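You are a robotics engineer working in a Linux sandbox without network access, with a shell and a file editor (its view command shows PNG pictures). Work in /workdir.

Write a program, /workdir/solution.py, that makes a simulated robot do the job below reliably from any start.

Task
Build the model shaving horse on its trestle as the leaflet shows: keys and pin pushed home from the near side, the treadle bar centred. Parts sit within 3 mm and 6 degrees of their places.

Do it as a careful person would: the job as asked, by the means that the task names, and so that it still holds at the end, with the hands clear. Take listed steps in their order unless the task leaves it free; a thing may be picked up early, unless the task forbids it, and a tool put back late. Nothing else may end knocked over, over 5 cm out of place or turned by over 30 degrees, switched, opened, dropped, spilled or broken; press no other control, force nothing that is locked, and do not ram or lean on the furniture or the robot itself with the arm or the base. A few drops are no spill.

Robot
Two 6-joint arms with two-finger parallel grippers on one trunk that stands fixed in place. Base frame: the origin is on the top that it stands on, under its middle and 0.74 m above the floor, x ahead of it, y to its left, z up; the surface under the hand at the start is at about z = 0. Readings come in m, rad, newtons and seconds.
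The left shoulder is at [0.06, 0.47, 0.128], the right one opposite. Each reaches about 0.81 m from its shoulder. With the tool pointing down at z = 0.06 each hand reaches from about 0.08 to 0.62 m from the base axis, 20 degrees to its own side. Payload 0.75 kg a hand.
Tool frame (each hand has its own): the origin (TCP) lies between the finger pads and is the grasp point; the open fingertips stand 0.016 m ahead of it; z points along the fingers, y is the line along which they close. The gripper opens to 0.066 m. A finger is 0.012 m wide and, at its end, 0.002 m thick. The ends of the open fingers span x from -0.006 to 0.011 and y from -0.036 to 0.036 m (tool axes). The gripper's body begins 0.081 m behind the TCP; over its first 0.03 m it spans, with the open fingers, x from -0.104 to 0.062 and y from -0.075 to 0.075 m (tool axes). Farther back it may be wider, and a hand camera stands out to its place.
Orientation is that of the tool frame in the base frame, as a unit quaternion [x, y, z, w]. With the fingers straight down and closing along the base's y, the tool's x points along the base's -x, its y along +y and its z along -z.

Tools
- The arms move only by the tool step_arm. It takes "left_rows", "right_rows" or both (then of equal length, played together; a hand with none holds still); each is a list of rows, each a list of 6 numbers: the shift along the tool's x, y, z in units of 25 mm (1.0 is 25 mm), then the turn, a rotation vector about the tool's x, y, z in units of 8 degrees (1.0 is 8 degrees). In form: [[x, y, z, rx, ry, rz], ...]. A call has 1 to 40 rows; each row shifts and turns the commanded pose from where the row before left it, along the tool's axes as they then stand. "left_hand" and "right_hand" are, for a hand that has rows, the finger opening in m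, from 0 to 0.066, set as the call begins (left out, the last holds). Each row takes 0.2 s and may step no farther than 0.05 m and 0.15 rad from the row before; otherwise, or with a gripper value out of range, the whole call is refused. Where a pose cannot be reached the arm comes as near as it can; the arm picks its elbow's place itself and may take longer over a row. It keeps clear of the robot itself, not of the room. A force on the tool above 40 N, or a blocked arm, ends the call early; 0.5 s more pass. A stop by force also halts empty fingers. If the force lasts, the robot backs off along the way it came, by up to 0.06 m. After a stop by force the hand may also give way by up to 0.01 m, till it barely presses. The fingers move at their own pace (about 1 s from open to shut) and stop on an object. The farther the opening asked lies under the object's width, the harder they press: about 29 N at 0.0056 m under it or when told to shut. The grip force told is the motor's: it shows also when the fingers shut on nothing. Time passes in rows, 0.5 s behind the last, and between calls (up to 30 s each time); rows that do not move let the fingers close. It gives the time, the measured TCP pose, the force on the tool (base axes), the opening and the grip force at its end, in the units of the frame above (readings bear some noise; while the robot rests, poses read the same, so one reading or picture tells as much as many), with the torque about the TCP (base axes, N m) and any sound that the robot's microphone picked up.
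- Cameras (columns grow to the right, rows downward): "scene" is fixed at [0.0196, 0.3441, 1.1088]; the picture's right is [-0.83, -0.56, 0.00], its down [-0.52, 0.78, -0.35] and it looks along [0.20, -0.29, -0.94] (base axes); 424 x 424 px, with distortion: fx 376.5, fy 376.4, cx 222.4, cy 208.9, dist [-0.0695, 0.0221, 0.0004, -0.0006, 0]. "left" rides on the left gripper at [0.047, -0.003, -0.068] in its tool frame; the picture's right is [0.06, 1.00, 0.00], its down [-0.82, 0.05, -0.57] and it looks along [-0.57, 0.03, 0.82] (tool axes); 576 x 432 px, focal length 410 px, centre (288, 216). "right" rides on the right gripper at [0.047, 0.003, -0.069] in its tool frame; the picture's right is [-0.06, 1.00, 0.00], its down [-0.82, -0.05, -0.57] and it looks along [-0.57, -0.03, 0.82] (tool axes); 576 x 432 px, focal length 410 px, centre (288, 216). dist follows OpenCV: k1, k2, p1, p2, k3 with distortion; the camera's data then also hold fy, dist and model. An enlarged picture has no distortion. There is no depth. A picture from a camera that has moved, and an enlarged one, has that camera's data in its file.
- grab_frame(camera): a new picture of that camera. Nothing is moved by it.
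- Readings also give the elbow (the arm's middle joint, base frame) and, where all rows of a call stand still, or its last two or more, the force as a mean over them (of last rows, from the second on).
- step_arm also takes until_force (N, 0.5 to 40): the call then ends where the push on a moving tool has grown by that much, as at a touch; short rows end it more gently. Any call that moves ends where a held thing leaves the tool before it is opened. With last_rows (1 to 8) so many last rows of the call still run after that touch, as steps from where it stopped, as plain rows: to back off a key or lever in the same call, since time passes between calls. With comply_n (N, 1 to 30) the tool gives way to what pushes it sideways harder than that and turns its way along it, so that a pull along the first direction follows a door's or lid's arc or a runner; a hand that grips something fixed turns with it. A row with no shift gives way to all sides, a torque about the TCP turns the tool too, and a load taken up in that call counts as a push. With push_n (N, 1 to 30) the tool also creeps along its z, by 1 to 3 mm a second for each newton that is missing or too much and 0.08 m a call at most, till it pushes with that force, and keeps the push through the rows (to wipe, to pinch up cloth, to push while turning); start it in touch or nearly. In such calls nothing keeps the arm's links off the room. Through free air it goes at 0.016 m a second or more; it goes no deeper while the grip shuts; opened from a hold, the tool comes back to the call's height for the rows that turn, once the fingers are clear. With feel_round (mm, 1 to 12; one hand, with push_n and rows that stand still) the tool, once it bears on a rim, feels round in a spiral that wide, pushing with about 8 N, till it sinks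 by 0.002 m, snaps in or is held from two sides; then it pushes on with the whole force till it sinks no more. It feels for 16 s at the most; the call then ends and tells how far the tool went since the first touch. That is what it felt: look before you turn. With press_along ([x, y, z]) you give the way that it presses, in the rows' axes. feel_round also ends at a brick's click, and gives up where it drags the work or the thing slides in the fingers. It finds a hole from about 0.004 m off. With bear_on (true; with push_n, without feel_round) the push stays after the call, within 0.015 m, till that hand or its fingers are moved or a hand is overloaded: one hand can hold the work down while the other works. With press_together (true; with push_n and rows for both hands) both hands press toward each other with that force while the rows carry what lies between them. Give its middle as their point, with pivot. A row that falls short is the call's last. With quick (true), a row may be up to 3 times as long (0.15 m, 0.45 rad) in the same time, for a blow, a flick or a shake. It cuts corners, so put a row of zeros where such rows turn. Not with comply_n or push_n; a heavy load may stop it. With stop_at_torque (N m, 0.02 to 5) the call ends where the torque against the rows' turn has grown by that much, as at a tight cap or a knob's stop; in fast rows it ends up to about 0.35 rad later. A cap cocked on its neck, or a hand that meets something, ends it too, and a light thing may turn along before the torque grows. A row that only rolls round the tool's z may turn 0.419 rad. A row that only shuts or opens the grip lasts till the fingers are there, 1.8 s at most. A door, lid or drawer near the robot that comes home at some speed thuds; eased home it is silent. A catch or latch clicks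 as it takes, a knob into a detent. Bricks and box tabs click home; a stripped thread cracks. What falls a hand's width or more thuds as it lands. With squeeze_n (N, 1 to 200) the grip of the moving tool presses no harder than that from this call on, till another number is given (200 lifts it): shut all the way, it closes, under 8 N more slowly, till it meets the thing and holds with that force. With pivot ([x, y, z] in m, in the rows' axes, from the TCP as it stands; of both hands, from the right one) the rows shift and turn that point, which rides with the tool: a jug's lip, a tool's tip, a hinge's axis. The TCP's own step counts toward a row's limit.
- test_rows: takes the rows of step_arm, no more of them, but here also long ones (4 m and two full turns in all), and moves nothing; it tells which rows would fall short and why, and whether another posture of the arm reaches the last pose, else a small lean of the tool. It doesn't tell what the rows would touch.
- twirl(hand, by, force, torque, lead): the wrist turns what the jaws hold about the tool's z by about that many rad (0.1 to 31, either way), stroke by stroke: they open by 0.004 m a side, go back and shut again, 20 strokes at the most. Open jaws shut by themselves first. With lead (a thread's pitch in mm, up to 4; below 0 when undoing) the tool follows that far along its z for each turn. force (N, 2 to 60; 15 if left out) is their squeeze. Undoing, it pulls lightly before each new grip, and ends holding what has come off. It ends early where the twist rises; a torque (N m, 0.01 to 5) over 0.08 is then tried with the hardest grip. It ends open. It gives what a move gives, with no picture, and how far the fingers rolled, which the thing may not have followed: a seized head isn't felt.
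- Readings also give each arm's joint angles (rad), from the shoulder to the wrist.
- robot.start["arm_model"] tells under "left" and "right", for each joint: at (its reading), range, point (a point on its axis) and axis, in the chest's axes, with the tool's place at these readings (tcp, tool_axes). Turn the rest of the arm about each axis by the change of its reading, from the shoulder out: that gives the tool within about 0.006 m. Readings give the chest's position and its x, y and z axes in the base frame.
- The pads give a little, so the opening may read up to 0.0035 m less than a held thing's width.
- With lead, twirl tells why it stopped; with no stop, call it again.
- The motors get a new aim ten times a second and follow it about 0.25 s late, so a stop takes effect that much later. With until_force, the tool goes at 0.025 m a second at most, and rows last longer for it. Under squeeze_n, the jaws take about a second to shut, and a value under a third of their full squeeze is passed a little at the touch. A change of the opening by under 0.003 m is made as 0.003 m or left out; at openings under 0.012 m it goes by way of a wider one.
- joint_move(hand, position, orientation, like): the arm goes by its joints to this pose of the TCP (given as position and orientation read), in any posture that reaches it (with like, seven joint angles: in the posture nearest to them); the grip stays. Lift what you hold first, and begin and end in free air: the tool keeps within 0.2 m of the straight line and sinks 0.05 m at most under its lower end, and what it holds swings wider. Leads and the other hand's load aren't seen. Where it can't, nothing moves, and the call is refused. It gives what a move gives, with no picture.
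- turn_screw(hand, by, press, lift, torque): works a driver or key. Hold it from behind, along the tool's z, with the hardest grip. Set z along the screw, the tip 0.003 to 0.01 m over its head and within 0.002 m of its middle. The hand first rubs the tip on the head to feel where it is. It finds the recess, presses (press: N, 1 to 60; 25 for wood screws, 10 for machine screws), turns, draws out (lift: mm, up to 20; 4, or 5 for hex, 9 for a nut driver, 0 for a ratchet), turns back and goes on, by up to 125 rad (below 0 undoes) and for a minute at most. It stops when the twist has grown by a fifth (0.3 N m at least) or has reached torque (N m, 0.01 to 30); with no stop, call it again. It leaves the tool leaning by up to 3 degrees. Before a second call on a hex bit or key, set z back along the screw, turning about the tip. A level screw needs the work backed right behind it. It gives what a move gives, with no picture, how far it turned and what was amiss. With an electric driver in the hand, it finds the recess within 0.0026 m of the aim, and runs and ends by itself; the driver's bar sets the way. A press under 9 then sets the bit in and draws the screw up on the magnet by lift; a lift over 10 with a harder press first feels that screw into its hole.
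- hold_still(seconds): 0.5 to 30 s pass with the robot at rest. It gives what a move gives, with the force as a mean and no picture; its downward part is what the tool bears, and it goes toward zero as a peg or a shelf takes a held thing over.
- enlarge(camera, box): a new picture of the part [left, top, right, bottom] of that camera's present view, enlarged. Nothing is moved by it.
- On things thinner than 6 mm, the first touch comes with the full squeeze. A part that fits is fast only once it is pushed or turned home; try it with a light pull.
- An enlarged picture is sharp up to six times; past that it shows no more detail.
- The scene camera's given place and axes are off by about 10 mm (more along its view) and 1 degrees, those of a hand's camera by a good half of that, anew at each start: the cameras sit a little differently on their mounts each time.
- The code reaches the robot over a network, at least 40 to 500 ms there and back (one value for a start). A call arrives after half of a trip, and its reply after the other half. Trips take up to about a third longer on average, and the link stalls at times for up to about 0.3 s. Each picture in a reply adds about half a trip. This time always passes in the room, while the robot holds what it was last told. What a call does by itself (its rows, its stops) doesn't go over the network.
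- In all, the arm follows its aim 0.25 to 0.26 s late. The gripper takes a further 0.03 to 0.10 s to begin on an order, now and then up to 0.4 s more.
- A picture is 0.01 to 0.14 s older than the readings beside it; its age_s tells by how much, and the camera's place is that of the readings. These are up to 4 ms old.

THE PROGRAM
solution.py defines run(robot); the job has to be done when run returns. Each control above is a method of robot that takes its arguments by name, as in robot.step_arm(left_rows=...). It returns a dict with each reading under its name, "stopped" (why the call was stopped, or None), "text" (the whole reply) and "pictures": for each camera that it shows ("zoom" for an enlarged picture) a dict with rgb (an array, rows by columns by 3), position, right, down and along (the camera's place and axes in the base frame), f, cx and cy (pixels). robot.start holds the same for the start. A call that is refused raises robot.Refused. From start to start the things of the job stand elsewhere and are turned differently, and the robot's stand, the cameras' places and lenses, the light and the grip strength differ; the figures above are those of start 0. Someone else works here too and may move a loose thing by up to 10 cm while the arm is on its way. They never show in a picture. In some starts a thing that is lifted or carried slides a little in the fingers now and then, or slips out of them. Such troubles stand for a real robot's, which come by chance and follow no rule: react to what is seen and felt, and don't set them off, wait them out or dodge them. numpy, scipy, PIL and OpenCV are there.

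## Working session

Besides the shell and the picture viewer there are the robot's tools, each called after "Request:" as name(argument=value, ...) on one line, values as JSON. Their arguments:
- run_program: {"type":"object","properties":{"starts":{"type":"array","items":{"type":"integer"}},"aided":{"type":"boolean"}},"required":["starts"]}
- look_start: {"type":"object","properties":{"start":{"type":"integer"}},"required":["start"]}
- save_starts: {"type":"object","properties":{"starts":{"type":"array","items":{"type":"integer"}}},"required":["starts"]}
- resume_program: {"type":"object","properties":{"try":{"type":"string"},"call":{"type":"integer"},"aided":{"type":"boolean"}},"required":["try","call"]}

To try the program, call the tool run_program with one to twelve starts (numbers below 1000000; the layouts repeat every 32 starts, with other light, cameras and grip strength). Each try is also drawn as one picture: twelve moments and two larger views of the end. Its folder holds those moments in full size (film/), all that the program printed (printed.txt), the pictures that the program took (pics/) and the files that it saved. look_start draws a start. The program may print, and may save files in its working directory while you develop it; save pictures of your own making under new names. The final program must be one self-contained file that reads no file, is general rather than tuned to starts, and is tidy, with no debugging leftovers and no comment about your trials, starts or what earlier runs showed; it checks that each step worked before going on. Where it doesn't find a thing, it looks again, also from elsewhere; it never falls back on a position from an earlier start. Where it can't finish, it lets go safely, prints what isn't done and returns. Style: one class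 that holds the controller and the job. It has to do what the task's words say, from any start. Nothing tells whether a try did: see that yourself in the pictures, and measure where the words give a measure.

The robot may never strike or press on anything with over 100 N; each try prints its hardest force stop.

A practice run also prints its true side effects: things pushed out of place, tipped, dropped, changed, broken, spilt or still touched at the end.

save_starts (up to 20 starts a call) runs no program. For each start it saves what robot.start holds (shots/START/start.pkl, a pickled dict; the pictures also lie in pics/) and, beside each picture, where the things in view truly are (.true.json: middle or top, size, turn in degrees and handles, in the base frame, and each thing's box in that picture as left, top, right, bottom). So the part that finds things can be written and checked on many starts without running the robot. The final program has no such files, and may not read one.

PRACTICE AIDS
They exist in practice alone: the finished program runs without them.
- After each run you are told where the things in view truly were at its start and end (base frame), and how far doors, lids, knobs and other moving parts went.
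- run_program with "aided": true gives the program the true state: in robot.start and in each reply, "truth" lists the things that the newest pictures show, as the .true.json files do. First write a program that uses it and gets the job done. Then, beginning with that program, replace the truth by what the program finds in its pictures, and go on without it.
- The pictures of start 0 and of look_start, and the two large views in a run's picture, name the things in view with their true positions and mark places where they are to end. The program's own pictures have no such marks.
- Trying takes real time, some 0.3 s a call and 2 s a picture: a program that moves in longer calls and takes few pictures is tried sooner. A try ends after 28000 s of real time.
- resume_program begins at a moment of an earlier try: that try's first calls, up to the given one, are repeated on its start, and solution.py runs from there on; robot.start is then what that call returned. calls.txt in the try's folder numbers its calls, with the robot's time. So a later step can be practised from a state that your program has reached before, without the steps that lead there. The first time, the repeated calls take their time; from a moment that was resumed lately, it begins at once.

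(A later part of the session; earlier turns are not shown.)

```bash
cd /workdir && ls && wc -l src/*.py && ./lg 029 0 9999 | cut -c1-150
```

```text
dev
lg
mk.sh
ov
pics
runs
shots
solution.py
src
start0
tr
   232 src/a_geometry.py
   119 src/b_models.py
   187 src/c_vision.py
   160 src/c_vision2.py
   216 src/d_arm.py
   259 src/f_class.py
   223 src/g_survey.py
   130 src/h_plan.py
   168 src/i_measure.py
   271 src/j_work.py
  1965 total
726 > build 1
726 < build 
726 > build 2
726 < build 
726 > build 3
726 < build 
726 > build 4
726 < build 
726 > build 5
726 < build 
726 > build 6
726 < build 
726 > build 7
727 === checkpoint 727 pin
727 > inspect pin:loose@[34.6 -23.5 1.7]
730 locate #1 sh 0.84 col 0.74 m 90 d [0.9 -0.8 0.1][-0. 0.3 0.4] arm [-0.9 0.8 -3.1][0.1 -0.7 0.1] 
730 locate #2 sh 0.48 col 0.26 m 30 d [1. -0.1 -0.][-0. 0.1 0.2] arm [-1. 0.1 0.8][0.2 -0.1 0.1] 
730 < inspect 
730 plan pin:loose@[34.6 -23.6 1.7] R cost 2.3 at [0. -33.4 12.6] z [0.2 -0. -1.] w 14 side 1 end 0 
730 > pick R pin:loose@[34.6 -23.6 1.7]
733 locate #3 sh 0.78 col 0.69 m 66 d [-1.2 0.1 0.1][0. 0.2 -0.6] arm [1.2 -0.1 -2.8][-0.1 -0.6 0.] 
734 approach R left [0.5 -0.5 -1.1][-0.3 0.1 -0.2] 
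735 glide R by [5.3 -0.6 -20.5] left [-0.2 -0.2 0.8][-0.2 -0.1 0.1] 
736 locate #4 sh 0.77 col 0.59 m 80 d [-0.1 0. -0.][-0. -0.1 -0.3] arm [0.1 -0. 1.][0.2 0.4 0.] 
737 approach R left [-0.6 -0. -0.][-0. 0.1 -0.1] 
739 squeeze gap 13.6 
740 glide R by [0. 0. 40.] left [4.1 2.2 3.1][-0.1 -0.5 0.2] 
741 fit_grip sh 0.77 gap 13.6 [-0.9 -0. 0.4][-0.2 -1.1 -0.2]#5 
741 < pick (9s)
743 look_on eye [-8.9 15.5 14.2] (7s)
744 fit_camera L sh 0.62 [-3.2 -1.6 0.2][0. -0.1 0.2] 
745 > insert R
747 fit_camera R sh 0.73 [-2. -1.4 1.4][-0.4 0. 0.] 
747 fit_load sh 0.92 [0.8 3. -0.6][0.1 -0.5 -0.1] 
747 A #6 sh 0.80/0.76 [82. 69.][423. 656.] arm [0.8 1.4 -0.][-0.1 0.3 -0.1] 
747 depth 69.1 off [1.8 -0. 1.8] ang [-0.9 -1.5 -0.1] 
748 approach R left [0.6 -0.1 0.1][-0.1 -0.2 0.] 
749 approach R left [-0.2 0.1 -0.8][-0.1 -0.2 0.3] 
751 fit_load sh 0.89 [0.1 1.1 1.][0.2 -0.1 -0.] 
751 A #7 sh 0.80/0.76 [79. 91.][421. 671.] arm [0.1 -0. -0.1][0.1 -0.1 0.1] 
751 depth 56.8 off [0.7 -0. 0.7] ang [0.1 0.3 -0.4] 
752 approach R left [0.2 -0.2 0.1][0.2 0.1 -0.] 
754 fit_load sh 0.89 [-0.6 0.8 1.1][0.2 0.1 0.1] 
754 A #8 sh 0.81/0.76 [78. 90.][421. 676.] arm [-0.3 0. 0.2][-0. 0.1 -0.1] 
754 depth 57.4 off [-0. 0. -0.] ang [0.1 -0.1 -0.1] 
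755 glide R by [7.7 0.9 -0.] left [0.9 -0.2 -0.][-0. -0.1 0.1] 
757 A #9 sh 0.80/0.73 [77. 98.][417. 663.] arm [0.2 -0.1 -0.3][0. -0. 0.1] 
757 depth 50.0 off [-0.2 0. -0.4] ang [0.1 -0. -0.2] 
758 glide R by [9. 0.5 0.6] left [0. 0.6 -0.3][0.2 0.1 0.1] 
760 fit_grip sh 0.74 gap 13.6 [2. -0. -1.7][-0.1 2. -0.2]#10 
760 fit_load sh 0.79 [1.7 2.9 -0.7][-0. -1.8 -1.4] 
760 A #11 sh 0.69/0.78 [79. 92.][220. 655.] arm [2.1 2.1 -2.3][0.1 -1.8 -1.1] 
760 depth 40.9 off [0.7 -0. 0.5] ang [0.5 0.1 -0.2] 
761 glide R by [9. 1.5 0.2] left [-0.7 -0.1 -0.5][-0.1 0. 0.1] 
763 fit_load sh 0.74 [-0.8 0.7 -0.4][0. -0.1 -0.2] 
763 A #12 sh 0.70/0.75 [85. 78.][295. 573.] arm [-1.4 0.3 0.7][0. 1. -0.3] 
763 depth 32.3 off [0.4 -0. 0.5] ang [-0.5 -0.6 -1.3] 
764 glide R by [9.1 -0.2 -1.] left [-0.4 -1. -1.][-0.3 -0.1 0.3] 
766 A #13 sh 0.77/0.71 [63. 62.][453. 495.] arm [-1. -1.2 0.9][-0. 0.4 0.9] 
766 depth 23.5 off [-0.5 -0. 1.1] ang [0.6 1.4 0.2] 
767 glide R by [9. 1. -0.1] left [-0. 0.5 -0.4][-0.2 -0.1 -0.1] 
769 A #14 sh 0.78/0.65 [49. 48.][501. 443.] arm [-0.2 -0.4 0.2][0. -0. 0.] 
769 depth 14.2 off [0.8 -0. 0.7] ang [0.4 -0.2 -0.3] 
770 glide R by [9. 1.4 -0.1] left [0.3 0.1 -0.4][0.2 -0.1 0.3] 
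772 fit_grip sh 0.70 gap 13.6 [1.5 0.2 -1.3][-0.2 2.2 -0.3]#15 
772 fit_load sh 0.71 [0.1 3.5 0.1][0.1 -1.4 -1.3] 
772 A #16 sh 0.61/0.69 [50. 36.][275. 437.] arm [0.3 2.5 -0.3][0.6 -0.1 -0.7] 
772 depth 6.0 off [-1. -0. 0.3] ang [-0.8 0.9 0.2] 
773 glide R by [7.4 0.1 -1.1] left [1.7 -0.4 -0.6][-0.1 0.1 -0.3] 
775 fit_load sh 0.79 [-0.1 1.3 1.3][-0. 0.4 -0.6] 
775 A #17 sh 0.66/0.70 [38. 33.][360. 450.] arm [0.5 0. 0.3][-0.3 0.6 0.5] 
775 depth -0.1 off [-1.3 -0. 0.4] ang [-0.1 0.9 0.6] 
775 < insert (25s)
775 depth 0.2 off [-1.4 -0. 0.4] ang [-0.1 0.9 0.6] 
775 > release R started
779 glide R by [-7.1 -20.2 33.8] left [1.2 -0.8 2.9][0.4 -0.1 -0.1] 
779 < release 
781 depth -0.2 off [0. 0. -0.1] ang [-0.7 -0. -0.] 
781 find_depth #18 sh 0.73 [42. 24.] depth -0.2 
781 depth -0.2 off [0. 0. -0.1] ang [-0.7 -0. -0.] 
781 check pin:built@[33.5 6.1 14.7] depth -0.2 
781 < build (58s)
781 > build 8
782 === checkpoint 782 treadle bar
782 > inspect treadle bar:loose@[34.8 -27.8 1.6]
785 locate #19 sh 0.87 col 0.70 m 102 d [-0.3 -0.8 0.1][-0. -0. 0.] arm [0.3 0.8 -1.9][0.1 0.3 0.1] 
785 < inspect 
785 plan treadle bar:loose@[34.8 -27.8 1.6] R cost 8.1 at [0. 54. 10.5] z [-0. -0. -1.] w 9 side 1 end 42 
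785 > pick R treadle bar:loose@[34.8 -27.8 1.6]
788 locate #20 sh 0.92 col 0.09 m 48 d [0.6 -0.7 -0.][0. 0. -0.2] arm [-0.6 0.7 0.4][0.1 0. -0.1] 
789 approach R left [-0.9 -0.5 -0.3][0.1 0.2 0.] 
790 glide R by [-1. -0.5 -20.3] left [0.4 -0.1 0.2][-0.2 0.2 0.] 
791 locate #21 sh 0.91 col 0.51 m 77 d [0. 0. 0.][-0. -0. 0.1] arm [-0. -0. -1.4][0. -0. -0.] 
792 approach R left [0.7 -0.5 0.4][-0.1 0. -0.2] 
794 squeeze gap 7.9 
795 glide R by [0. 0. 40.] left [-0.9 -1. -0.7][0.1 -0.4 0.] 
796 fit_grip sh 0.92 gap 7.9 [0.8 0.1 -0.7][0.1 0.9 0.3]#22 
796 < pick (7s)
798 look_on eye [13.6 8.1 6.7] (9s)
799 fit_camera L sh 0.82 [0.8 2.9 1.1][-0.7 -0.5 1.3] 
801 > insert R
803 fit_camera False R #23 sh 0.00 [0. 0. 0.][0. 0. 0.] 
803 fit_load sh 0.85 [0.1 -0.8 1.][-0. 0.3 0.2] 
803 A #24 sh 0.80/0.91 [82. 39.][0. 208.] arm [0.1 -0.9 1.3][-0. 0.5 0.4] 
803 depth 79.9 off [3.3 0. 6.] ang [-1.1 -0.8 0.6] 
804 approach R left [-0.2 -0.2 -1.5][-0.2 0.9 -0.6] 
805 approach R left [1. 0.7 0.8][0.3 -0. 0.1] 
806 approach R left [-0. -0.3 0.5][0.1 -0.2 -0.4] 
808 A #25 sh 0.84/0.91 [82. 42.][0. 225.] arm [-0.1 0.7 -0.3][0. -0. 0.1] 
808 depth 69.8 off [-0.8 0. -0.7] ang [-0. -0.4 0.7] 
809 approach R left [0.2 0.3 3.2][0.1 0. -0.1] 
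810 approach R left [0.8 -0.1 2.8][0.3 -0.1 0.1] 
811 approach R left [0.2 0.5 2.6][0.3 0.1 -0.4] 
812 approach R left [0.8 0.5 2.4][0.4 -0.4 0.] 
814 A #26 sh 0.84/0.92 [82. 40.][0. 224.] arm [-0. 0.2 0.3][0. -0.1 0.1] 
814 depth 70.4 off [0.4 -0. -2.3] ang [-0.3 -0.4 0.1] 
815 approach R left [0.6 -0.9 1.][0.2 0. 0.2] 
816 approach R left [0.7 -1.3 0.8][-0.1 0.1 -0.2] 
817 approach R left [-0.2 0.5 1.9][0.2 0.1 0.1] 
818 approach R left [0.9 0.2 1.7][0. -0. 0.] 
820 A #27 sh 0.84/0.93 [82. 40.][0. 223.] arm [-0. 0.3 -0.][-0. 0.1 0.1] 
820 depth 70.1 off [-0.1 -0. -1.7] ang [0.1 -0.1 0.2] 
821 approach R left [-0.7 -0. 0.3][-0.1 -0.4 0.1] 
823 A #28 sh 0.83/0.92 [77. 46.][0. 224.] arm [0.2 -1.2 0.1][-0.2 2.6 2.1] 
823 depth 69.9 off [-0.6 -0. -4.2] ang [-3.6 0.2 2.] 
824 approach R left [0.2 0.9 3.8][0.5 0. 0.] 
825 approach R left [1. -0.3 2.4][0. -0.3 0.] 
826 approach R left [0.2 0.5 1.9][0.2 0. -0.1] 
827 approach R left [0.5 1.2 1.7][0.4 0. 0.2] 
829 A #29 sh 0.83/0.90 [81. 36.][0. 225.] arm [-0. 0.3 0.2][0. -0.3 -0.1] 
829 depth 70.5 off [0.6 -0. -1.4] ang [0.2 -0.4 -0.2] 
830 approach R left [0.7 0.5 1.][0.2 0.1 -0.3] 
831 approach R left [-0.4 0.8 0.4][0.1 -0. -0.] 
832 approach R left [0.9 -0.1 0.1][-0.2 0.3 -0.2] 
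834 A #30 sh 0.83/0.91 [79. 37.][0. 224.] arm [0. -0.3 -0.1][-0. 0. -0.] 
834 depth 70.2 off [-0.1 0. -0.1] ang [0.3 0.1 0.3] 
835 glide R by [8.1 0.9 -0.1] left [1.1 -0.3 -4.8][-0.4 -0. -0.] 
837 fit_grip sh 0.92 gap 7.9 [-0.2 0.5 0.9][-0. -0.9 0.6]#31 
837 A #32 sh 0.83/0.92 [80. 41.][0. 221.] arm [-0. 0.1 0.3][-0. 0.3 0.3] 
837 depth 64.0 off [-1.3 0. 4.3] ang [-1.2 1. 0.6] 
838 glide R by [8.8 0.2 -5.3] left [-2.5 -0.5 -8.9][-0.8 -0.1 0.7] 
840 fit_grip sh 0.91 gap 7.9 [-0.5 0.5 2.4][-0. -2. 0.6]#33 
840 fit_load sh 0.83 [-1.1 -0.3 1.9][-0. 1.4 1.6] 
840 A #34 sh 0.78/0.89 [79. 42.][0. 205.] arm [-1.2 -1.4 2.2][-0. 1.4 1.6] 
840 depth 54.8 off [-1.6 -0. 9.] ang [-3.8 1.7 1.1] 
841 glide R by [8.3 0.5 -12.4] left [7.5 -4.9 -13.1][-1.7 -0.1 0.] 
843 fit_grip sh 0.91 gap 8.1 [-0.9 2.4 2.3][-0.2 -2. 2.5]#35 
843 fit_load sh 0.74 [0.6 -0.7 -0.7][-0.1 0.7 0.4] 
843 A #36 sh 0.81/0.89 [48. 29.][0. 217.] arm [0.6 -0.8 -0.4][-0.1 0.9 0.6] 
843 depth 53.3 off [-2.6 0. 6.6] ang [-4. 0.2 0.1] 
844 approach R left [0.2 0.4 -1.9][0.3 -0.1 0.5] 
846 fit_grip sh 0.91 gap 7.9 [-0.4 -2.3 -0.4][0.2 0.1 -2.4]#37 
846 fit_load sh 0.89 [-0.1 -0.1 -1.][-0.1 0.4 0.3] 
846 A #38 sh 0.75/0.85 [41. 13.][0. 204.] arm [0. -1.7 -1.][-0.1 0.4 0.3] 
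846 depth 55.0 off [-1.9 0. 4.2] ang [1. 0. 1.5] 
847 glide R by [10.5 -0.7 -5.7] left [7.6 -0.8 -11.7][1. -0.7 -1.8] 
849 fit_grip sh 0.86 gap 7.9 [0.3 1.2 0.6][-0. -3.7 4.7]#39 
849 fit_load sh 0.95 [3.8 -0.8 -6.9][0. 0.3 0.2] 
849 A False #40 sh 0.41/0.08 [2. 9.][6. 203.] arm [3.8 -0.8 -6.9][0. 0.3 0.2] 
849 fit_camera False R #41 sh 0.06 [0. 0. 0.][0. -0. 0.] 
849 fit_camera L sh 0.71 [-0.3 -0.3 -0.1][0.1 -0. -0.2] 
849 < insert False (41s)
849 depth 53.4 off [-3. 0. 9.6] ang [-6.5 -0.8 -0.2] 
850 STOP stopped in row 8 (right hand): the held thing left the tool; the commanded pose is now the measured one
850 glide False R by [-21. -1.9 0.] left [6.8 17.2 -24.8][6.3 -5.5 -22.3] 
854 look_on eye [-13.4 12. 16.] (10s)
855 fit_camera False L #42 sh 0.32 [0. 0. 0.][0. 0. 0.] 
857 === checkpoint 857 treadle bar
857 > search treadle bar:lost@[29.1 -39.7 29.5]
862 find treadle bar:loose@[27.6 -4.3 0.4] 
862 < search (6s)
862 > inspect treadle bar:loose@[27.6 -4.3 0.4]
865 locate #43 sh 0.67 col 0.80 m 42 d [0.7 -0. 0.][0. 0. 0.5] arm [-0.7 0. -0.8][-0.1 0.3 0.] 
865 < inspect 
865 plan treadle bar:loose@[27.7 -4.3 0.4] NONE 
866 === checkpoint 866 treadle bar
866 > inspect treadle bar:loose@[27.7 -4.3 0.4]
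869 locate #44 sh 0.66 col 0.80 m 41 d [0.6 -0. 0.][-0. 0. 0.] arm [-0.6 0. -0.3][-0. 0.2 0.1] 
869 < inspect 
869 plan treadle bar:loose@[27.7 -4.3 0.4] NONE 
870 === checkpoint 870 treadle bar
870 > inspect treadle bar:loose@[27.7 -4.3 0.4]
873 locate #45 sh 0.66 col 0.79 m 39 d [0.4 -0. 0.][-0. 0. 0.] arm [-0.4 0. -0.5][-0.1 0.1 0.] 
873 < inspect 
873 plan treadle bar:loose@[27.8 -4.3 0.4] NONE 
874 === checkpoint 874 treadle bar
874 > inspect treadle bar:loose@[27.8 -4.3 0.4]
877 locate #46 sh 0.63 col 0.82 m 33 d [0.3 -1.2 0.][0. 0. -0.] arm [-0.3 1.2 -0.1][0.4 0.1 0.1] 
877 < inspect 
877 plan treadle bar:loose@[27.8 -4.4 0.4] NONE 
878 === checkpoint 878 treadle bar
878 > inspect treadle bar:loose@[27.8 -4.4 0.4]
881 locate #47 sh 0.66 col 0.79 m 36 d [0.4 -1. 0.][0. 0. -0.1] arm [-0.4 1. -0.5][0.2 0.1 0.1] 
881 < inspect 
881 plan treadle bar:loose@[27.8 -4.5 0.4] NONE 
882 === checkpoint 882 treadle bar
882 > inspect treadle bar:loose@[27.8 -4.5 0.4]
885 locate #48 sh 0.67 col 0.80 m 37 d [0.3 -0.9 0.][0. 0. -0.] arm [-0.3 0.9 -0.6][0.2 0.1 0.1] 
885 < inspect 
885 plan treadle bar:loose@[27.9 -4.6 0.4] NONE 
886 === checkpoint 886 treadle bar
886 > inspect treadle bar:loose@[27.9 -4.6 0.4]
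889 locate #49 sh 0.67 col 0.78 m 36 d [0.3 -0.8 0.][0. 0. 0.] arm [-0.3 0.8 -0.4][0.2 0.1 0.1] 
889 < inspect 
889 plan treadle bar:loose@[27.9 -4.7 0.4] NONE 
890 === checkpoint 890 treadle bar
890 > inspect treadle bar:loose@[27.9 -4.7 0.4]
893 locate #50 sh 0.66 col 0.78 m 36 d [0.1 -0.3 0.][0. 0. -0.] arm [-0.1 0.3 -0.4][0. 0. 0.] 
893 < inspect 
893 plan treadle bar:loose@[27.9 -4.7 0.4] NONE 
894 === checkpoint 894 treadle bar
894 > inspect treadle bar:loose@[27.9 -4.7 0.4]
897 locate #51 sh 0.68 col 0.80 m 37 d [0.3 -1.1 0.][0. 0. 0.] arm [-0.3 1.1 -0.2][0.3 0.1 0.1] 
897 < inspect 
897 plan treadle bar:loose@[27.9 -4.8 0.4] NONE 
898 === checkpoint 898 treadle bar
898 > inspect treadle bar:loose@[27.9 -4.8 0.4]
901 locate #52 sh 0.69 col 0.77 m 39 d [0.4 -0.8 -0.][-0. 0. -0.] arm [-0.4 0.8 0.1][0.3 0.1 0.1] 
901 < inspect 
901 plan treadle bar:loose@[28. -4.9 0.4] NONE 
902 === checkpoint 902 treadle bar
902 > inspect treadle bar:loose@[28. -4.9 0.4]
905 locate #53 sh 0.68 col 0.77 m 36 d [0.1 -1.1 0.][0. 0. -0.] arm [-0.1 1.1 -0.2][0.3 0. 0.1] 
905 < inspect 
905 plan treadle bar:loose@[28. -5. 0.4] NONE 
905 < build False (166s)
907 END
```

```bash
cd /workdir && cat src/j_work.py src/i_measure.py
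```

```text
    # ------------------------------------------------------------ handling parts

    def holds(self, arm):
        """Whether a hand still has its part; if not, the part counts as lost below it."""
        if arm.load and arm.gap < 0.4 * arm.width:
            arm.load.frame, arm.load.state = self.tool(arm) @ arm.grip, 'lost'
            arm.load = None
            self.set_fingers(arm, opening_for(arm.width))
        return bool(arm.load)

    def sight(self, arm, thing):
        """Measure a part against the hand that comes for it; tells whether it is where it was."""
        view, before = self.look(arm), thing.frame
        if thing.state == 'started':
            return self.fit_camera(view, [thing])
        result = self.locate(thing, view, thing.frame)
        if result.there:
            thing.frame, arm.fix = result.frames[0], result.fix @ arm.fix
        else:
            thing.state = 'lost'
        return result.there and gap_between(before, thing.frame)[0] < 12 * MM

    def reach_for(self, arm, thing, anchor, tool, opening):
        """Bring open fingers round a part, to a pose in the frame of an anchor; tells whether they are there."""
        self.park(self.other(arm))
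        if not (self.travel(arm, joints_for(arm.chain, anchor.frame @ tool @ RETREAT), opening) and self.sight(arm, thing)):
            return False
        way = (anchor.frame @ tool)[:3, 2]
        if (self.settle(arm, anchor.frame @ tool @ at(z=-25), way, 1.8 * MM) and self.glide(arm, anchor.frame @ tool @ at(z=-5))
                and self.sight(arm, thing) and self.settle(arm, anchor.frame @ tool, way)):
            return True
        self.withdraw(arm)
        return False

    def pick(self, arm, thing, grip):
        """Take a part with a grip, and lift it if it is loose; tells whether it is then in the hand."""
        tool, arm.width = grip.tools[0], grip.widths[0]
        if not self.reach_for(arm, thing, thing, tool, opening_for(arm.width)):
            return False
        if not (self.squeeze(arm) and -5 * MM < arm.gap - arm.width < 4 * MM):
            self.set_fingers(arm, opening_for(arm.width))
            self.withdraw(arm)
            return False
        arm.grip = inverse(self.tool(arm)) @ thing.frame
        arm.grip = shifted(arm.grip, -place(arm.grip, tool[:3, 3])[1] * Y)
        arm.load, arm.grip_share, loose, thing.state = thing, 0.7, thing.state == 'loose', 'held'
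        if loose:
            self.glide(arm, shifted(self.tool(arm), LIFT))
        if self.holds(arm):
            self.fit_grip(arm, self.look(arm))
        return self.holds(arm)

    def withdraw(self, arm):
        self.relax(arm)
        self.glide(arm, self.tool(arm) @ RETREAT)

    def release(self, arm, state):
        """Let go of a part that is borne by something, and draw the hand back."""
        self.relax(arm)
        arm.load.frame, arm.load.state = self.tool(arm) @ arm.grip, state
        arm.load = None
        self.set_fingers(arm, opening_for(arm.width))
        self.withdraw(arm)

    def put_down(self, arm, legs=()):
        """Lay a held part on the table, if possible where one of the legs can take it up."""
        thing = arm.load
        held = (arm, grip_set([inverse(arm.grip)], [arm.width], [0.0]))
        self.park(self.other(arm))
        for height in np.multiply([0, 0, 4, 8, 15, 30], MM):
            spots, grips = self.free_spots(thing, height), grips_on(thing.kind.name)
            for choices in ([[leg] for leg in legs], [[(each, grips)] for each in self.arms], [[]]):
                cost, spot, _ = min([(np.inf, None, None)] + [self.best_spot(thing, spots, [held, *more]) for more in choices],
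                                    key=lambda result: result[0])
                if np.isfinite(cost):
                    break
            if spot is not None and self.travel(arm, joints_for(arm.chain, shifted(spot, LIFT) @ inverse(arm.grip))):
                if self.holds(arm):
                    self.fit_grip(arm, self.look(arm))
                    self.settle(arm, shifted(spot, 10 * MM * Z) @ inverse(arm.grip), -Z, 2.5 * MM)
                    self.glide(arm, shifted(spot, -4 * MM * Z) @ inverse(arm.grip), 3 * MM)
                if self.holds(arm):
                    self.release(arm, 'loose')
                    thing.frame = pose(np.r_[thing.frame[:2, 3], spot[2, 3] - height], spot[:3, :3])
            if not self.holds(arm):
                return

    # ------------------------------------------------------------ fitting parts

    def on_way(self, stroke, depth, rise=1.0):
        """The pose that a stroke's part should have at a depth."""
        step = stroke.step
        rise = rise * step.rise * np.clip(depth / step.gates[0], 0, 1) * Z
        return shifted(self.homes(step)[stroke.home], self.way_out(step, stroke.side) * depth + rise)

    def progress(self, thing):
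        """A part's depth, and how far its tip and its bearing are off its way."""
        tip, stroke = thing.kind.tip, thing.stroke
        depth = (place(thing.frame, tip) - place(self.on_way(stroke, 0), tip)) @ self.way_out(stroke.step, stroke.side)
        wanted = self.on_way(stroke, depth)
        return depth, np.linalg.norm(place(thing.frame, tip) - place(wanted, tip)), gap_between(thing.frame, wanted)[1]

    def line_up(self, arm):
        """Bring the free arm to watch, and the held part before its hole; gives the point watched, or None."""
        thing, stroke, step = arm.load, arm.load.stroke, arm.load.stroke.step
        focus = place(self.homes(step)[0], thing.kind.tip) + self.way_out(step, stroke.side) * step.watched
        if thing.depth == np.inf:
            first = [shifted(self.on_way(stroke, step.gates[0] + STANDOFF), HEADROOM), self.on_way(stroke, step.gates[0] + HOVER)]
            self.park(arm)
        else:
            first = [self.on_way(stroke, thing.depth)] * 2
        ready = (self.look_on(arm, thing, focus, np.array([*first, self.on_way(stroke, stroke.end)]))
                 and self.fit_camera(self.look(self.other(arm), focus, WINDOW))
                 and (thing.depth < np.inf or self.travel(arm, joints_for(arm.chain, first[0] @ inverse(arm.grip)))))
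        return focus if ready else None

    def insert(self, arm, focus):
        """Work the held part along its way to its stroke's end, measuring it after each move; tells whether it got there."""
        thing, stroke, step = arm.load, arm.load.stroke, arm.load.stroke.step
        way = -self.way_out(step, stroke.side)
        probe, stride, beyond = np.multiply((5, 9, 1.5) if step.level else (7, 15, 4), MM)
        seated = stroke.end == 0 and thing.kind is not BAR and thing.kind is not KEY
        within = step.home if seated else (0.8 if thing.kind is BAR and not stroke.end else 3) * MM
        tolerance, stalls, start, goal = 0.7 * MM, 0, np.inf, np.inf

        def tool_for(depth):
            return self.on_way(stroke, depth) @ inverse(arm.grip)

        for _ in range(50):
            if stalls > 5 or not (self.holds(arm) and self.measure(thing, self.both_views(arm, focus))):
                return False
            depth, astray, askew = self.progress(thing)
            if (goal < 0 and depth < within) if seated else abs(depth - stroke.end) < within:
                return True
            stalled = goal < np.inf and depth > max(goal, stroke.end) + 0.6 * np.clip(start - goal, 0, 8 * MM)
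            thing.depth, stalls, start, goal = depth, stalls + stalled, depth, np.inf
            gate = step.gates[depth > step.gates - (3 if stalled else 2) * MM].max(initial=-np.inf)
            if depth > gate + 25 * MM > 0:
                going = self.glide(arm, tool_for(max(gate + 12 * MM, depth - 30 * MM)))
            elif gate > 0 and (stalled or depth > gate + 2 * HOVER or astray + 0.02 * askew > tolerance):
                tolerance, going = tolerance + 0.07 * MM, True
                if abs(depth - gate - HOVER) > HOVER:
                    going = self.settle(arm, tool_for(gate + 3 * HOVER), way, 2 * MM)
                going = going and self.settle(arm, tool_for(gate + HOVER), way, 0.9 * MM)
            elif gate > 0:
                tolerance, goal = 0.7 * MM, gate - probe
                going = self.glide(arm, shifted(self.tool(arm), way * (depth - goal)), 3 * MM)
            elif stalled or depth < stroke.end:
                going = self.approach(arm, tool_for(max(depth + 1 * MM, stroke.end)), way, False)
            else:
                goal = max(depth - stride, -beyond * (1 + stalls / 2) if seated else stroke.end + 1 * MM * (thing.kind is KEY))
                going = self.glide(arm, tool_for(goal), 3 * MM)
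            stalls += 2 * (not going)
        return False

    def carry_out(self, arm):
        """Insert the held part, let it go and measure it; if it will not go in, lay it down again."""
        thing, stroke, step = arm.load, arm.load.stroke, arm.load.stroke.step
        for _ in range(2):
            focus = self.line_up(arm)
            arrived = focus is not None and self.insert(arm, focus)
            if not self.holds(arm):
                return
            thing.frame, thing.failures = self.tool(arm) @ arm.grip, thing.failures + (not arrived)
            thing.depth, astray, _ = self.progress(thing)
            if arrived or (astray < 20 * MM and thing.depth < step.borne):
                self.release(arm, 'started')
                return self.check(thing, self.both_views(arm, place(thing.frame, thing.kind.tip)), thing.kind is not KEY)
            if astray < 20 * MM and thing.depth < step.gates[0] + 2 * HOVER:
                self.glide(arm, shifted(self.tool(arm), self.way_out(step, stroke.side) * (step.gates[0] + 3 * HOVER - thing.depth)))
            thing.depth = np.inf
        self.put_down(arm)

    def pinch(self, key):
        """Press a key home with one finger on its head and one behind its tenon; tells whether there is room for that."""
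        tenon = self.parts[key.stroke.step.on]
        middle = pose((0, -10 * MM, key.stroke.step.seat[2, 3] + 5.6 * MM))
        tools = [middle @ turned(Y, lean) @ pose(rotation=hand_axes(heading)) @ pose(-FINGER_TIP * Z)
                 for lean in np.arange(-24, 25, 4) for heading in (0, np.pi)]
        grips = grip_set(tools, [WIDE_OPEN] * len(tools), np.zeros(len(tools)))
        costs = np.array([self.grip_costs(arm, key, grips, tenon.frame[None], np.zeros(3))[0] for arm in self.arms])
        hand, best = np.unravel_index(self.cheapest(costs.ravel(), key), costs.shape)
        if not np.isfinite(costs.min()):
            return False
        arm = self.arms[hand]
        if self.reach_for(arm, key, tenon, tools[best], WIDE_OPEN):
            self.set_fingers(arm, PINCH_GAP - min(key.pinches, 3) * MM)
            key.depth, key.pinches = np.clip(arm.gap - PINCH_GAP - 1 * MM, 0, key.depth), key.pinches + 1
            self.set_fingers(arm, arm.gap + 20 * MM)
            self.withdraw(arm)
            self.check(key, [self.look(arm)])
        key.failures += key.state != 'built'
        key.pinches *= key.state != 'built'
        return True

    def check(self, part, views, finished=True):
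        """See how a part that was let go sits, and count it as built if it is in its place."""
        if not ((views and self.measure(part, views)) or self.examine(part)):
            part.state = 'lost'
            return
        step, (depth, astray, askew) = part.stroke.step, self.progress(part)
        if finished and abs(depth) < step.home + 0.5 * MM and astray < 1.8 * MM + 2 * step.play[0] and askew < 5 * DEG:
            part.state = 'built'

    # ------------------------------------------------------------ the job

    def advance(self, number):
        """Make one attempt at a step: take a part, and put it in or lay it down better."""
        step, thing = LEAFLET_STEPS[number - 1], self.parts[number]
        if thing and thing.state == 'started':
            if thing.kind is KEY and thing.depth < 11 * MM and self.pinch(thing):
                return
            plan = self.plan_onward(thing, step)
        else:
            parts = [thing for thing in self.things if thing.kind is step.kind and thing.state in ('loose', 'lost')]
            for thing in parts:
                if thing.state == 'lost':
                    self.search(thing)
            known = [thing for thing in parts if thing.frame is not None] or [thing for thing in parts[:1] if self.search(thing)]
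            if not known:
                return
            strokes = self.first_strokes(known[0], step)
            thing = known[0] if len(known) == 1 else min(known, key=lambda each: self.plan(each, strokes).cost + 3 * each.failures)
            self.parts[number], thing.depth = thing, np.inf
            if not self.inspect(thing):
                thing.state = 'lost'
                return
            plan = self.plan(thing, strokes)
        if not (np.isfinite(plan.cost) and self.pick(plan.arm, thing, plan.grip)):
            thing.failures += 1
        elif plan.stroke:
            thing.stroke = plan.stroke
            self.carry_out(plan.arm)
        else:
            self.put_down(plan.arm, self.finishing_legs(thing, strokes))

    def in_place(self, number):
        return self.parts[number] is not None and self.parts[number].state == 'built'

    def build(self, number):
        """Do one step of the leaflet; tells whether its part is in place."""
        for _ in range(12):
            if self.in_place(number) or any(arm.load for arm in self.arms):
                break
            self.advance(number)
        return self.in_place(number)

    def review(self):
        """Measure again all that later work may have shaken loose; tells whether it is still in place."""
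        for part in self.built[1:]:
            if any(part.kind is kind for kind in (KEY, PIN, BAR, PAD)):
                part.state = 'started'
                self.check(part, None)
        return len(self.built) == len(self.parts)

    def run(self):
        numbers = range(1, len(self.parts))
        for _ in range(4 * self.explore()):
            if not all(self.build(number) for number in numbers) or self.review():
                break
        for arm in self.arms:
            if arm.load:
                self.put_down(arm)
            self.park(arm)
        missing = [LEAFLET_STEPS[number - 1].kind.name for number in numbers if not self.in_place(number)]
        print('Not in place: ' + ', '.join(missing) + '.' if missing else 'The shaving horse is built.')


def run(robot):
    HorseBuilder(robot).run()

    # ------------------------------------------------------------ measuring hands, parts and the model against each other

    def arm_freedom(self, arm, scale=1.0):
        return freedom(self.tool(arm)[:3, 3], 3 * MM * scale, 1 * DEG * scale)

    def grip_freedom(self, arm, scale=1.0):
        tool = self.tool(arm)
        return freedom(tool[:3, 3], np.multiply([2, 0.6, 2], MM * scale), np.multiply([1, 2.5, 1], DEG * scale), tool[:3, :3])

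    def anew(self, view):
        """A view of the resting arms, placed by what is now known of them."""
        return self.placed(changed(view, arms=self.arms))

    def locate(self, thing, view, frame):
        """Fit a resting part near a pose to a view; the result also tells how to fix the arm, and if the part is there."""
        model, view = thing.kind.model, self.anew(view)
        level = min(np.abs(frame[2, :3] - rest[2, :3]).max() for rest in thing.kind.rests) < 0.06 or len(thing.kind.same) > 2
        rest = resting_freedom(model, frame, 3 * MM, 3 * DEG, 0.5 * MM, (0.5 if level else 3) * DEG)
        error = self.arm_freedom(view.arm)
        reach = int(np.clip(4 * MM * view.focal / project(view, rest.centre)[1], 10, 22))
        result = best_fit([view], [body(model, frame, error, rest)], self.solids([thing]), reach, 8, 0.75)
        fix = inverse(moved(np.eye(4), error, result.amounts[:6]))
        found = fix @ result.frames[0]
        colour = agreement([(view, self.signs([view], [thing])[0])], model, result.frames[0])
        return changed(result, frames=[found], fix=fix, colour=colour, there=colour > (-0.2 if result.share > 0.7 else 0.25) and result.share > 0.4)

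    def fit_grip(self, arm, view, gain=-1.0):
        """Measure how a part lies in a hand, from that hand's own view, if more of it is then matched by some gain."""
        view, others, best = self.anew(view), self.solids([arm.load]), None
        for scale, reach, tries in ((1, 12, 3), (4, 22, 12)):
            held = body(arm.load.kind.model, self.tool(arm) @ arm.grip, self.grip_freedom(arm, scale))
            result = best_fit([view], [held], others, reach, tries, arm.grip_share)
            best = result if best is None or result.merit > 1.05 * best.merit else best
            if best.share >= arm.grip_share:
                break
        arm.grip_share = min(0.9 * best.share, 0.7)
        if best.share > fit([view], [changed(held, freedoms=[self.grip_freedom(arm, 0.05)])], others, 2).share + gain:
            arm.grip = inverse(self.tool(arm)) @ best.frames[0]

    def fit_load(self, arm, view):
        """Fix an arm by where the other hand's camera sees what it holds."""
        error = freedom(self.tool(arm)[:3, 3], 2 * MM, 0.7 * DEG)
        held = body(arm.load.kind.model, self.tool(arm) @ arm.grip, error, self.grip_freedom(arm, 0.3))
        result = best_fit([self.anew(view)], [held], self.solids([arm.load]), 12, 10, 0.72)
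        if result.share > 0.5 and result.hits.sum() > 12:
            arm.fix = result.frames[0] @ inverse(held.frame) @ arm.fix

    def assembly(self):
        """Bodies for the trestle and the parts that are built, each at its seat and with its play."""
        frame = self.trestle.frame
        bodies = {0: body(TRESTLE.model, frame, resting_freedom(TRESTLE.model, frame, 1 * MM, 0.3 * DEG))}
        for number, step in enumerate(LEAFLET_STEPS, 1):
            if any(part is self.parts[number] for part in self.built):
                parent = bodies[step.on]
                frame = parent.frame @ step.seat
                play = freedom(place(frame, step.kind.model.middle), step.play[:3], step.play[3:], parent.frame[:3, :3])
                bodies[number] = body(step.kind.model, frame, *parent.freedoms, play)
        return list(bodies.values())

    def fit_camera(self, view, more=()):
        """Fix an arm by how its camera sees what is built, and maybe more; tells whether that was recognised."""
        view, error, things = self.anew(view), self.arm_freedom(view.arm, 1.3), [*self.built, *more]
        bodies = [body(thing.kind.model, thing.frame, error) for thing in things]
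        result = best_fit([view], bodies, self.solids(things), 16, 10, 0.65)
        if result.share > 0.42:
            view.arm.fix = inverse(moved(np.eye(4), error, result.amounts)) @ view.arm.fix
        return result.share > 0.42

    def fit_all(self, thing, views):
        """Fit the hands, what is built and a part that is held or in its hole to views; tells whether all was recognised."""
        arm, bodies = views[0].arm, self.assembly()
        if arm.load:
            self.fit_load(arm, views[1])
        views = [changed(self.anew(view), freedoms=[self.arm_freedom(view.arm, 0.7)]) for view in views]
        if arm.load:
            slip = self.grip_freedom(arm, 0.6 if thing.depth > thing.stroke.step.gates[0] - 10 * MM else 0.3)
            bodies.append(body(thing.kind.model, self.tool(arm) @ arm.grip, *views[0].freedoms, slip))
        result = best_fit(views, bodies, self.solids(self.built + [thing] * bool(arm.load)), 6, 3, 0.6)
        if min(result.share, result.shares[-1] if arm.load else 1) < 0.4:
            return False
        for view, fitted in zip(views, result.views):
            view.arm.fix = fitted.frame @ inverse(view.frame) @ view.arm.fix
        for each, frame in zip([*self.built, thing], result.frames):
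            each.frame = frame
        if arm.load:
            arm.grip = inverse(self.tool(arm)) @ thing.frame
        return bool(arm.load) or self.find_depth(thing, [self.anew(view) for view in views])

    def find_depth(self, thing, views):
        """Slide a part along its hole, to where views show it; tells whether they do."""
        step, others = thing.stroke.step, self.solids([thing])
        axes, play = self.parts[step.on].frame[:3, :3], np.maximum(2 * step.play, np.r_[step.way ** 2 * 2 * MM, 0, 0, 0])
        views = [changed(view, freedoms=[lens_freedom(view, 0.2 * MM, 0.05 * DEG)]) for view in views]
        best = None
        for depths in (thing.depth + np.arange(-4, 5, 2) * MM, np.arange(-6 * MM, step.borne + 12 * MM, 2.5 * MM)):
            for depth in depths:
                frame = self.on_way(thing.stroke, depth, 0.0)
                loose = freedom(place(frame, step.kind.model.middle), play[:3], play[3:], axes)
                result = fit(views, [body(step.kind.model, frame, loose)], others, 7)
                best = result if best is None or result.merit > best.merit else best
            if best.share > 0.7:
                break
        if best.share > 0.4:
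            thing.frame = best.frames[0]
            thing.depth = self.progress(thing)[0]
        return best.share > 0.4

    def measure(self, thing, views):
        """Measure a part against what is built; tells whether all was recognised."""
        for view in views:
            if view.arm.load:
                self.fit_grip(view.arm, view, 0.1)
            if gap_between(view.arm.fix, np.eye(4))[0] == 0:
                self.fit_camera(view)
        return self.fit_all(thing, views) or (all([self.fit_camera(view) for view in views]) and self.fit_all(thing, views))

    def both_views(self, arm, focus):
        """The view from the hand at work, and a close one from the hand that looks on."""
        return [self.look(arm), self.look(self.other(arm), focus, WINDOW)]

    def examine(self, thing):
        """Measure a part in its hole from where it is seen well; tells whether it is there."""
        middle, out = place(thing.frame, thing.kind.model.middle), self.way_out(thing.stroke.step, 1)
        middle = middle + out * max(0.0, 20 * MM * (thing.kind is PIN))
        first = self.nearest_arm(middle)
        for arm, swings in ((first, (1.0, -1.0)), (self.other(first), (1.0, -1.0)), (first, (0.0,))):
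            self.park(self.other(arm))
            side = yaw_of(self.trestle.frame) + np.pi / 2 - self.heading(arm, middle)
            if (self.watch(arm, middle, (20 if thing.kind is BAR else 50) * DEG, 0.24, np.add(swings, side), subject=thing)
                    and self.measure(thing, [self.look(arm, middle, thing.kind.model.radius + 35 * MM)])):
                return True
        return False

    def insight(self, view, thing, frame, focus):
        """How much a view tells of a part at a pose with regard to what is built, as information on a twist at the focus."""
        scene = [(thing.kind.model, frame), *[(each.kind.model, each.frame) for each in self.built]]
        others, sums = self.solids([thing, *self.built]), np.zeros((2, 6, 6)) + np.eye(6) / (5 * MM) ** 2
        for k, (model, frame) in enumerate(scene):
            edges = visible_edges(view, model, frame, [*scene[:k], *scene[k + 1:], *others], 12)
            points, _, pull = edge_shifts(view, frame, edges)
            rows = np.c_[pull, np.cross(points - focus, pull) / 0.05] * edges.weight[:, None] / 1.5
            sums[min(k, 1)] += rows.T @ rows
        return np.linalg.inv(np.linalg.inv(sums).sum(0) + np.eye(6) * (0.1 * MM) ** 2)

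    def look_on(self, worker, thing, focus, poses):
        """Bring the free arm's camera to where it best shows a held part meet its place, clear of the part's poses."""
        arm, tools = self.other(worker), poses @ inverse(worker.grip)
        postures = np.r_[joints_for(worker.chain, np.r_[tools, tools[-1:] @ RETREAT]), worker.joints[None]]
        centres, radii = self.balls(worker, postures[np.isfinite(postures).all(1)])
        grid = np.array(list(itertools.product(np.arange(0, 360, 15) * DEG, np.array([3, 12, 24, 38, 55]) * DEG,
                                               (0.17, 0.23, 0.31, 0.42), np.arange(-150, 181, 30) * DEG)))
        numbers, cameras, stands = self.viewpoints(arm, focus, grid, (centres.reshape(-1, 3), np.tile(radii, len(centres))), GLANCES)
        costs = (2 * grid[numbers, 2] + 0.02 / joint_room(stands) - 2 * np.sum(cameras[:, :3, 2] * unit(focus - cameras[:, :3, 3]), 1)
                 + thing.failures * self.random.uniform(0, 0.3, len(numbers)))
        order = np.argsort(costs)
        order = order[np.sort(np.unique(numbers[order] // 48, return_index=True)[1])]
        lens = lens_of(self.robot.start['pictures'][worker.name])
        for frame, tool, posture in zip(poses[1:], tools[1:], postures[1:]):
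            own = Record(frame=tool @ worker.mount, blockers=[(fingers(worker.gap), tool)], balls=None, **lens)
            known = self.insight(own, thing, frame, focus) + np.eye(6) / (3 * MM) ** 2
            for k in order:
                view = changed(own, frame=cameras[k], focal=grid[numbers[k], 2] * lens['centre'][1] / WINDOW,
                               blockers=own.blockers + [(fingers(arm.gap), cameras[k] @ inverse(arm.mount))],
                               balls=arm_balls(worker.chain, posture, HAND_BALLS))
                view.centre = 2 * view.centre - project(view, focus)[0]
                costs[k] += np.log(np.trace(np.linalg.inv(known + self.insight(view, thing, frame, focus)))) / 2
        return any(self.travel(arm, stands[k]) for k in order[np.argsort(costs[order])][:4])
```

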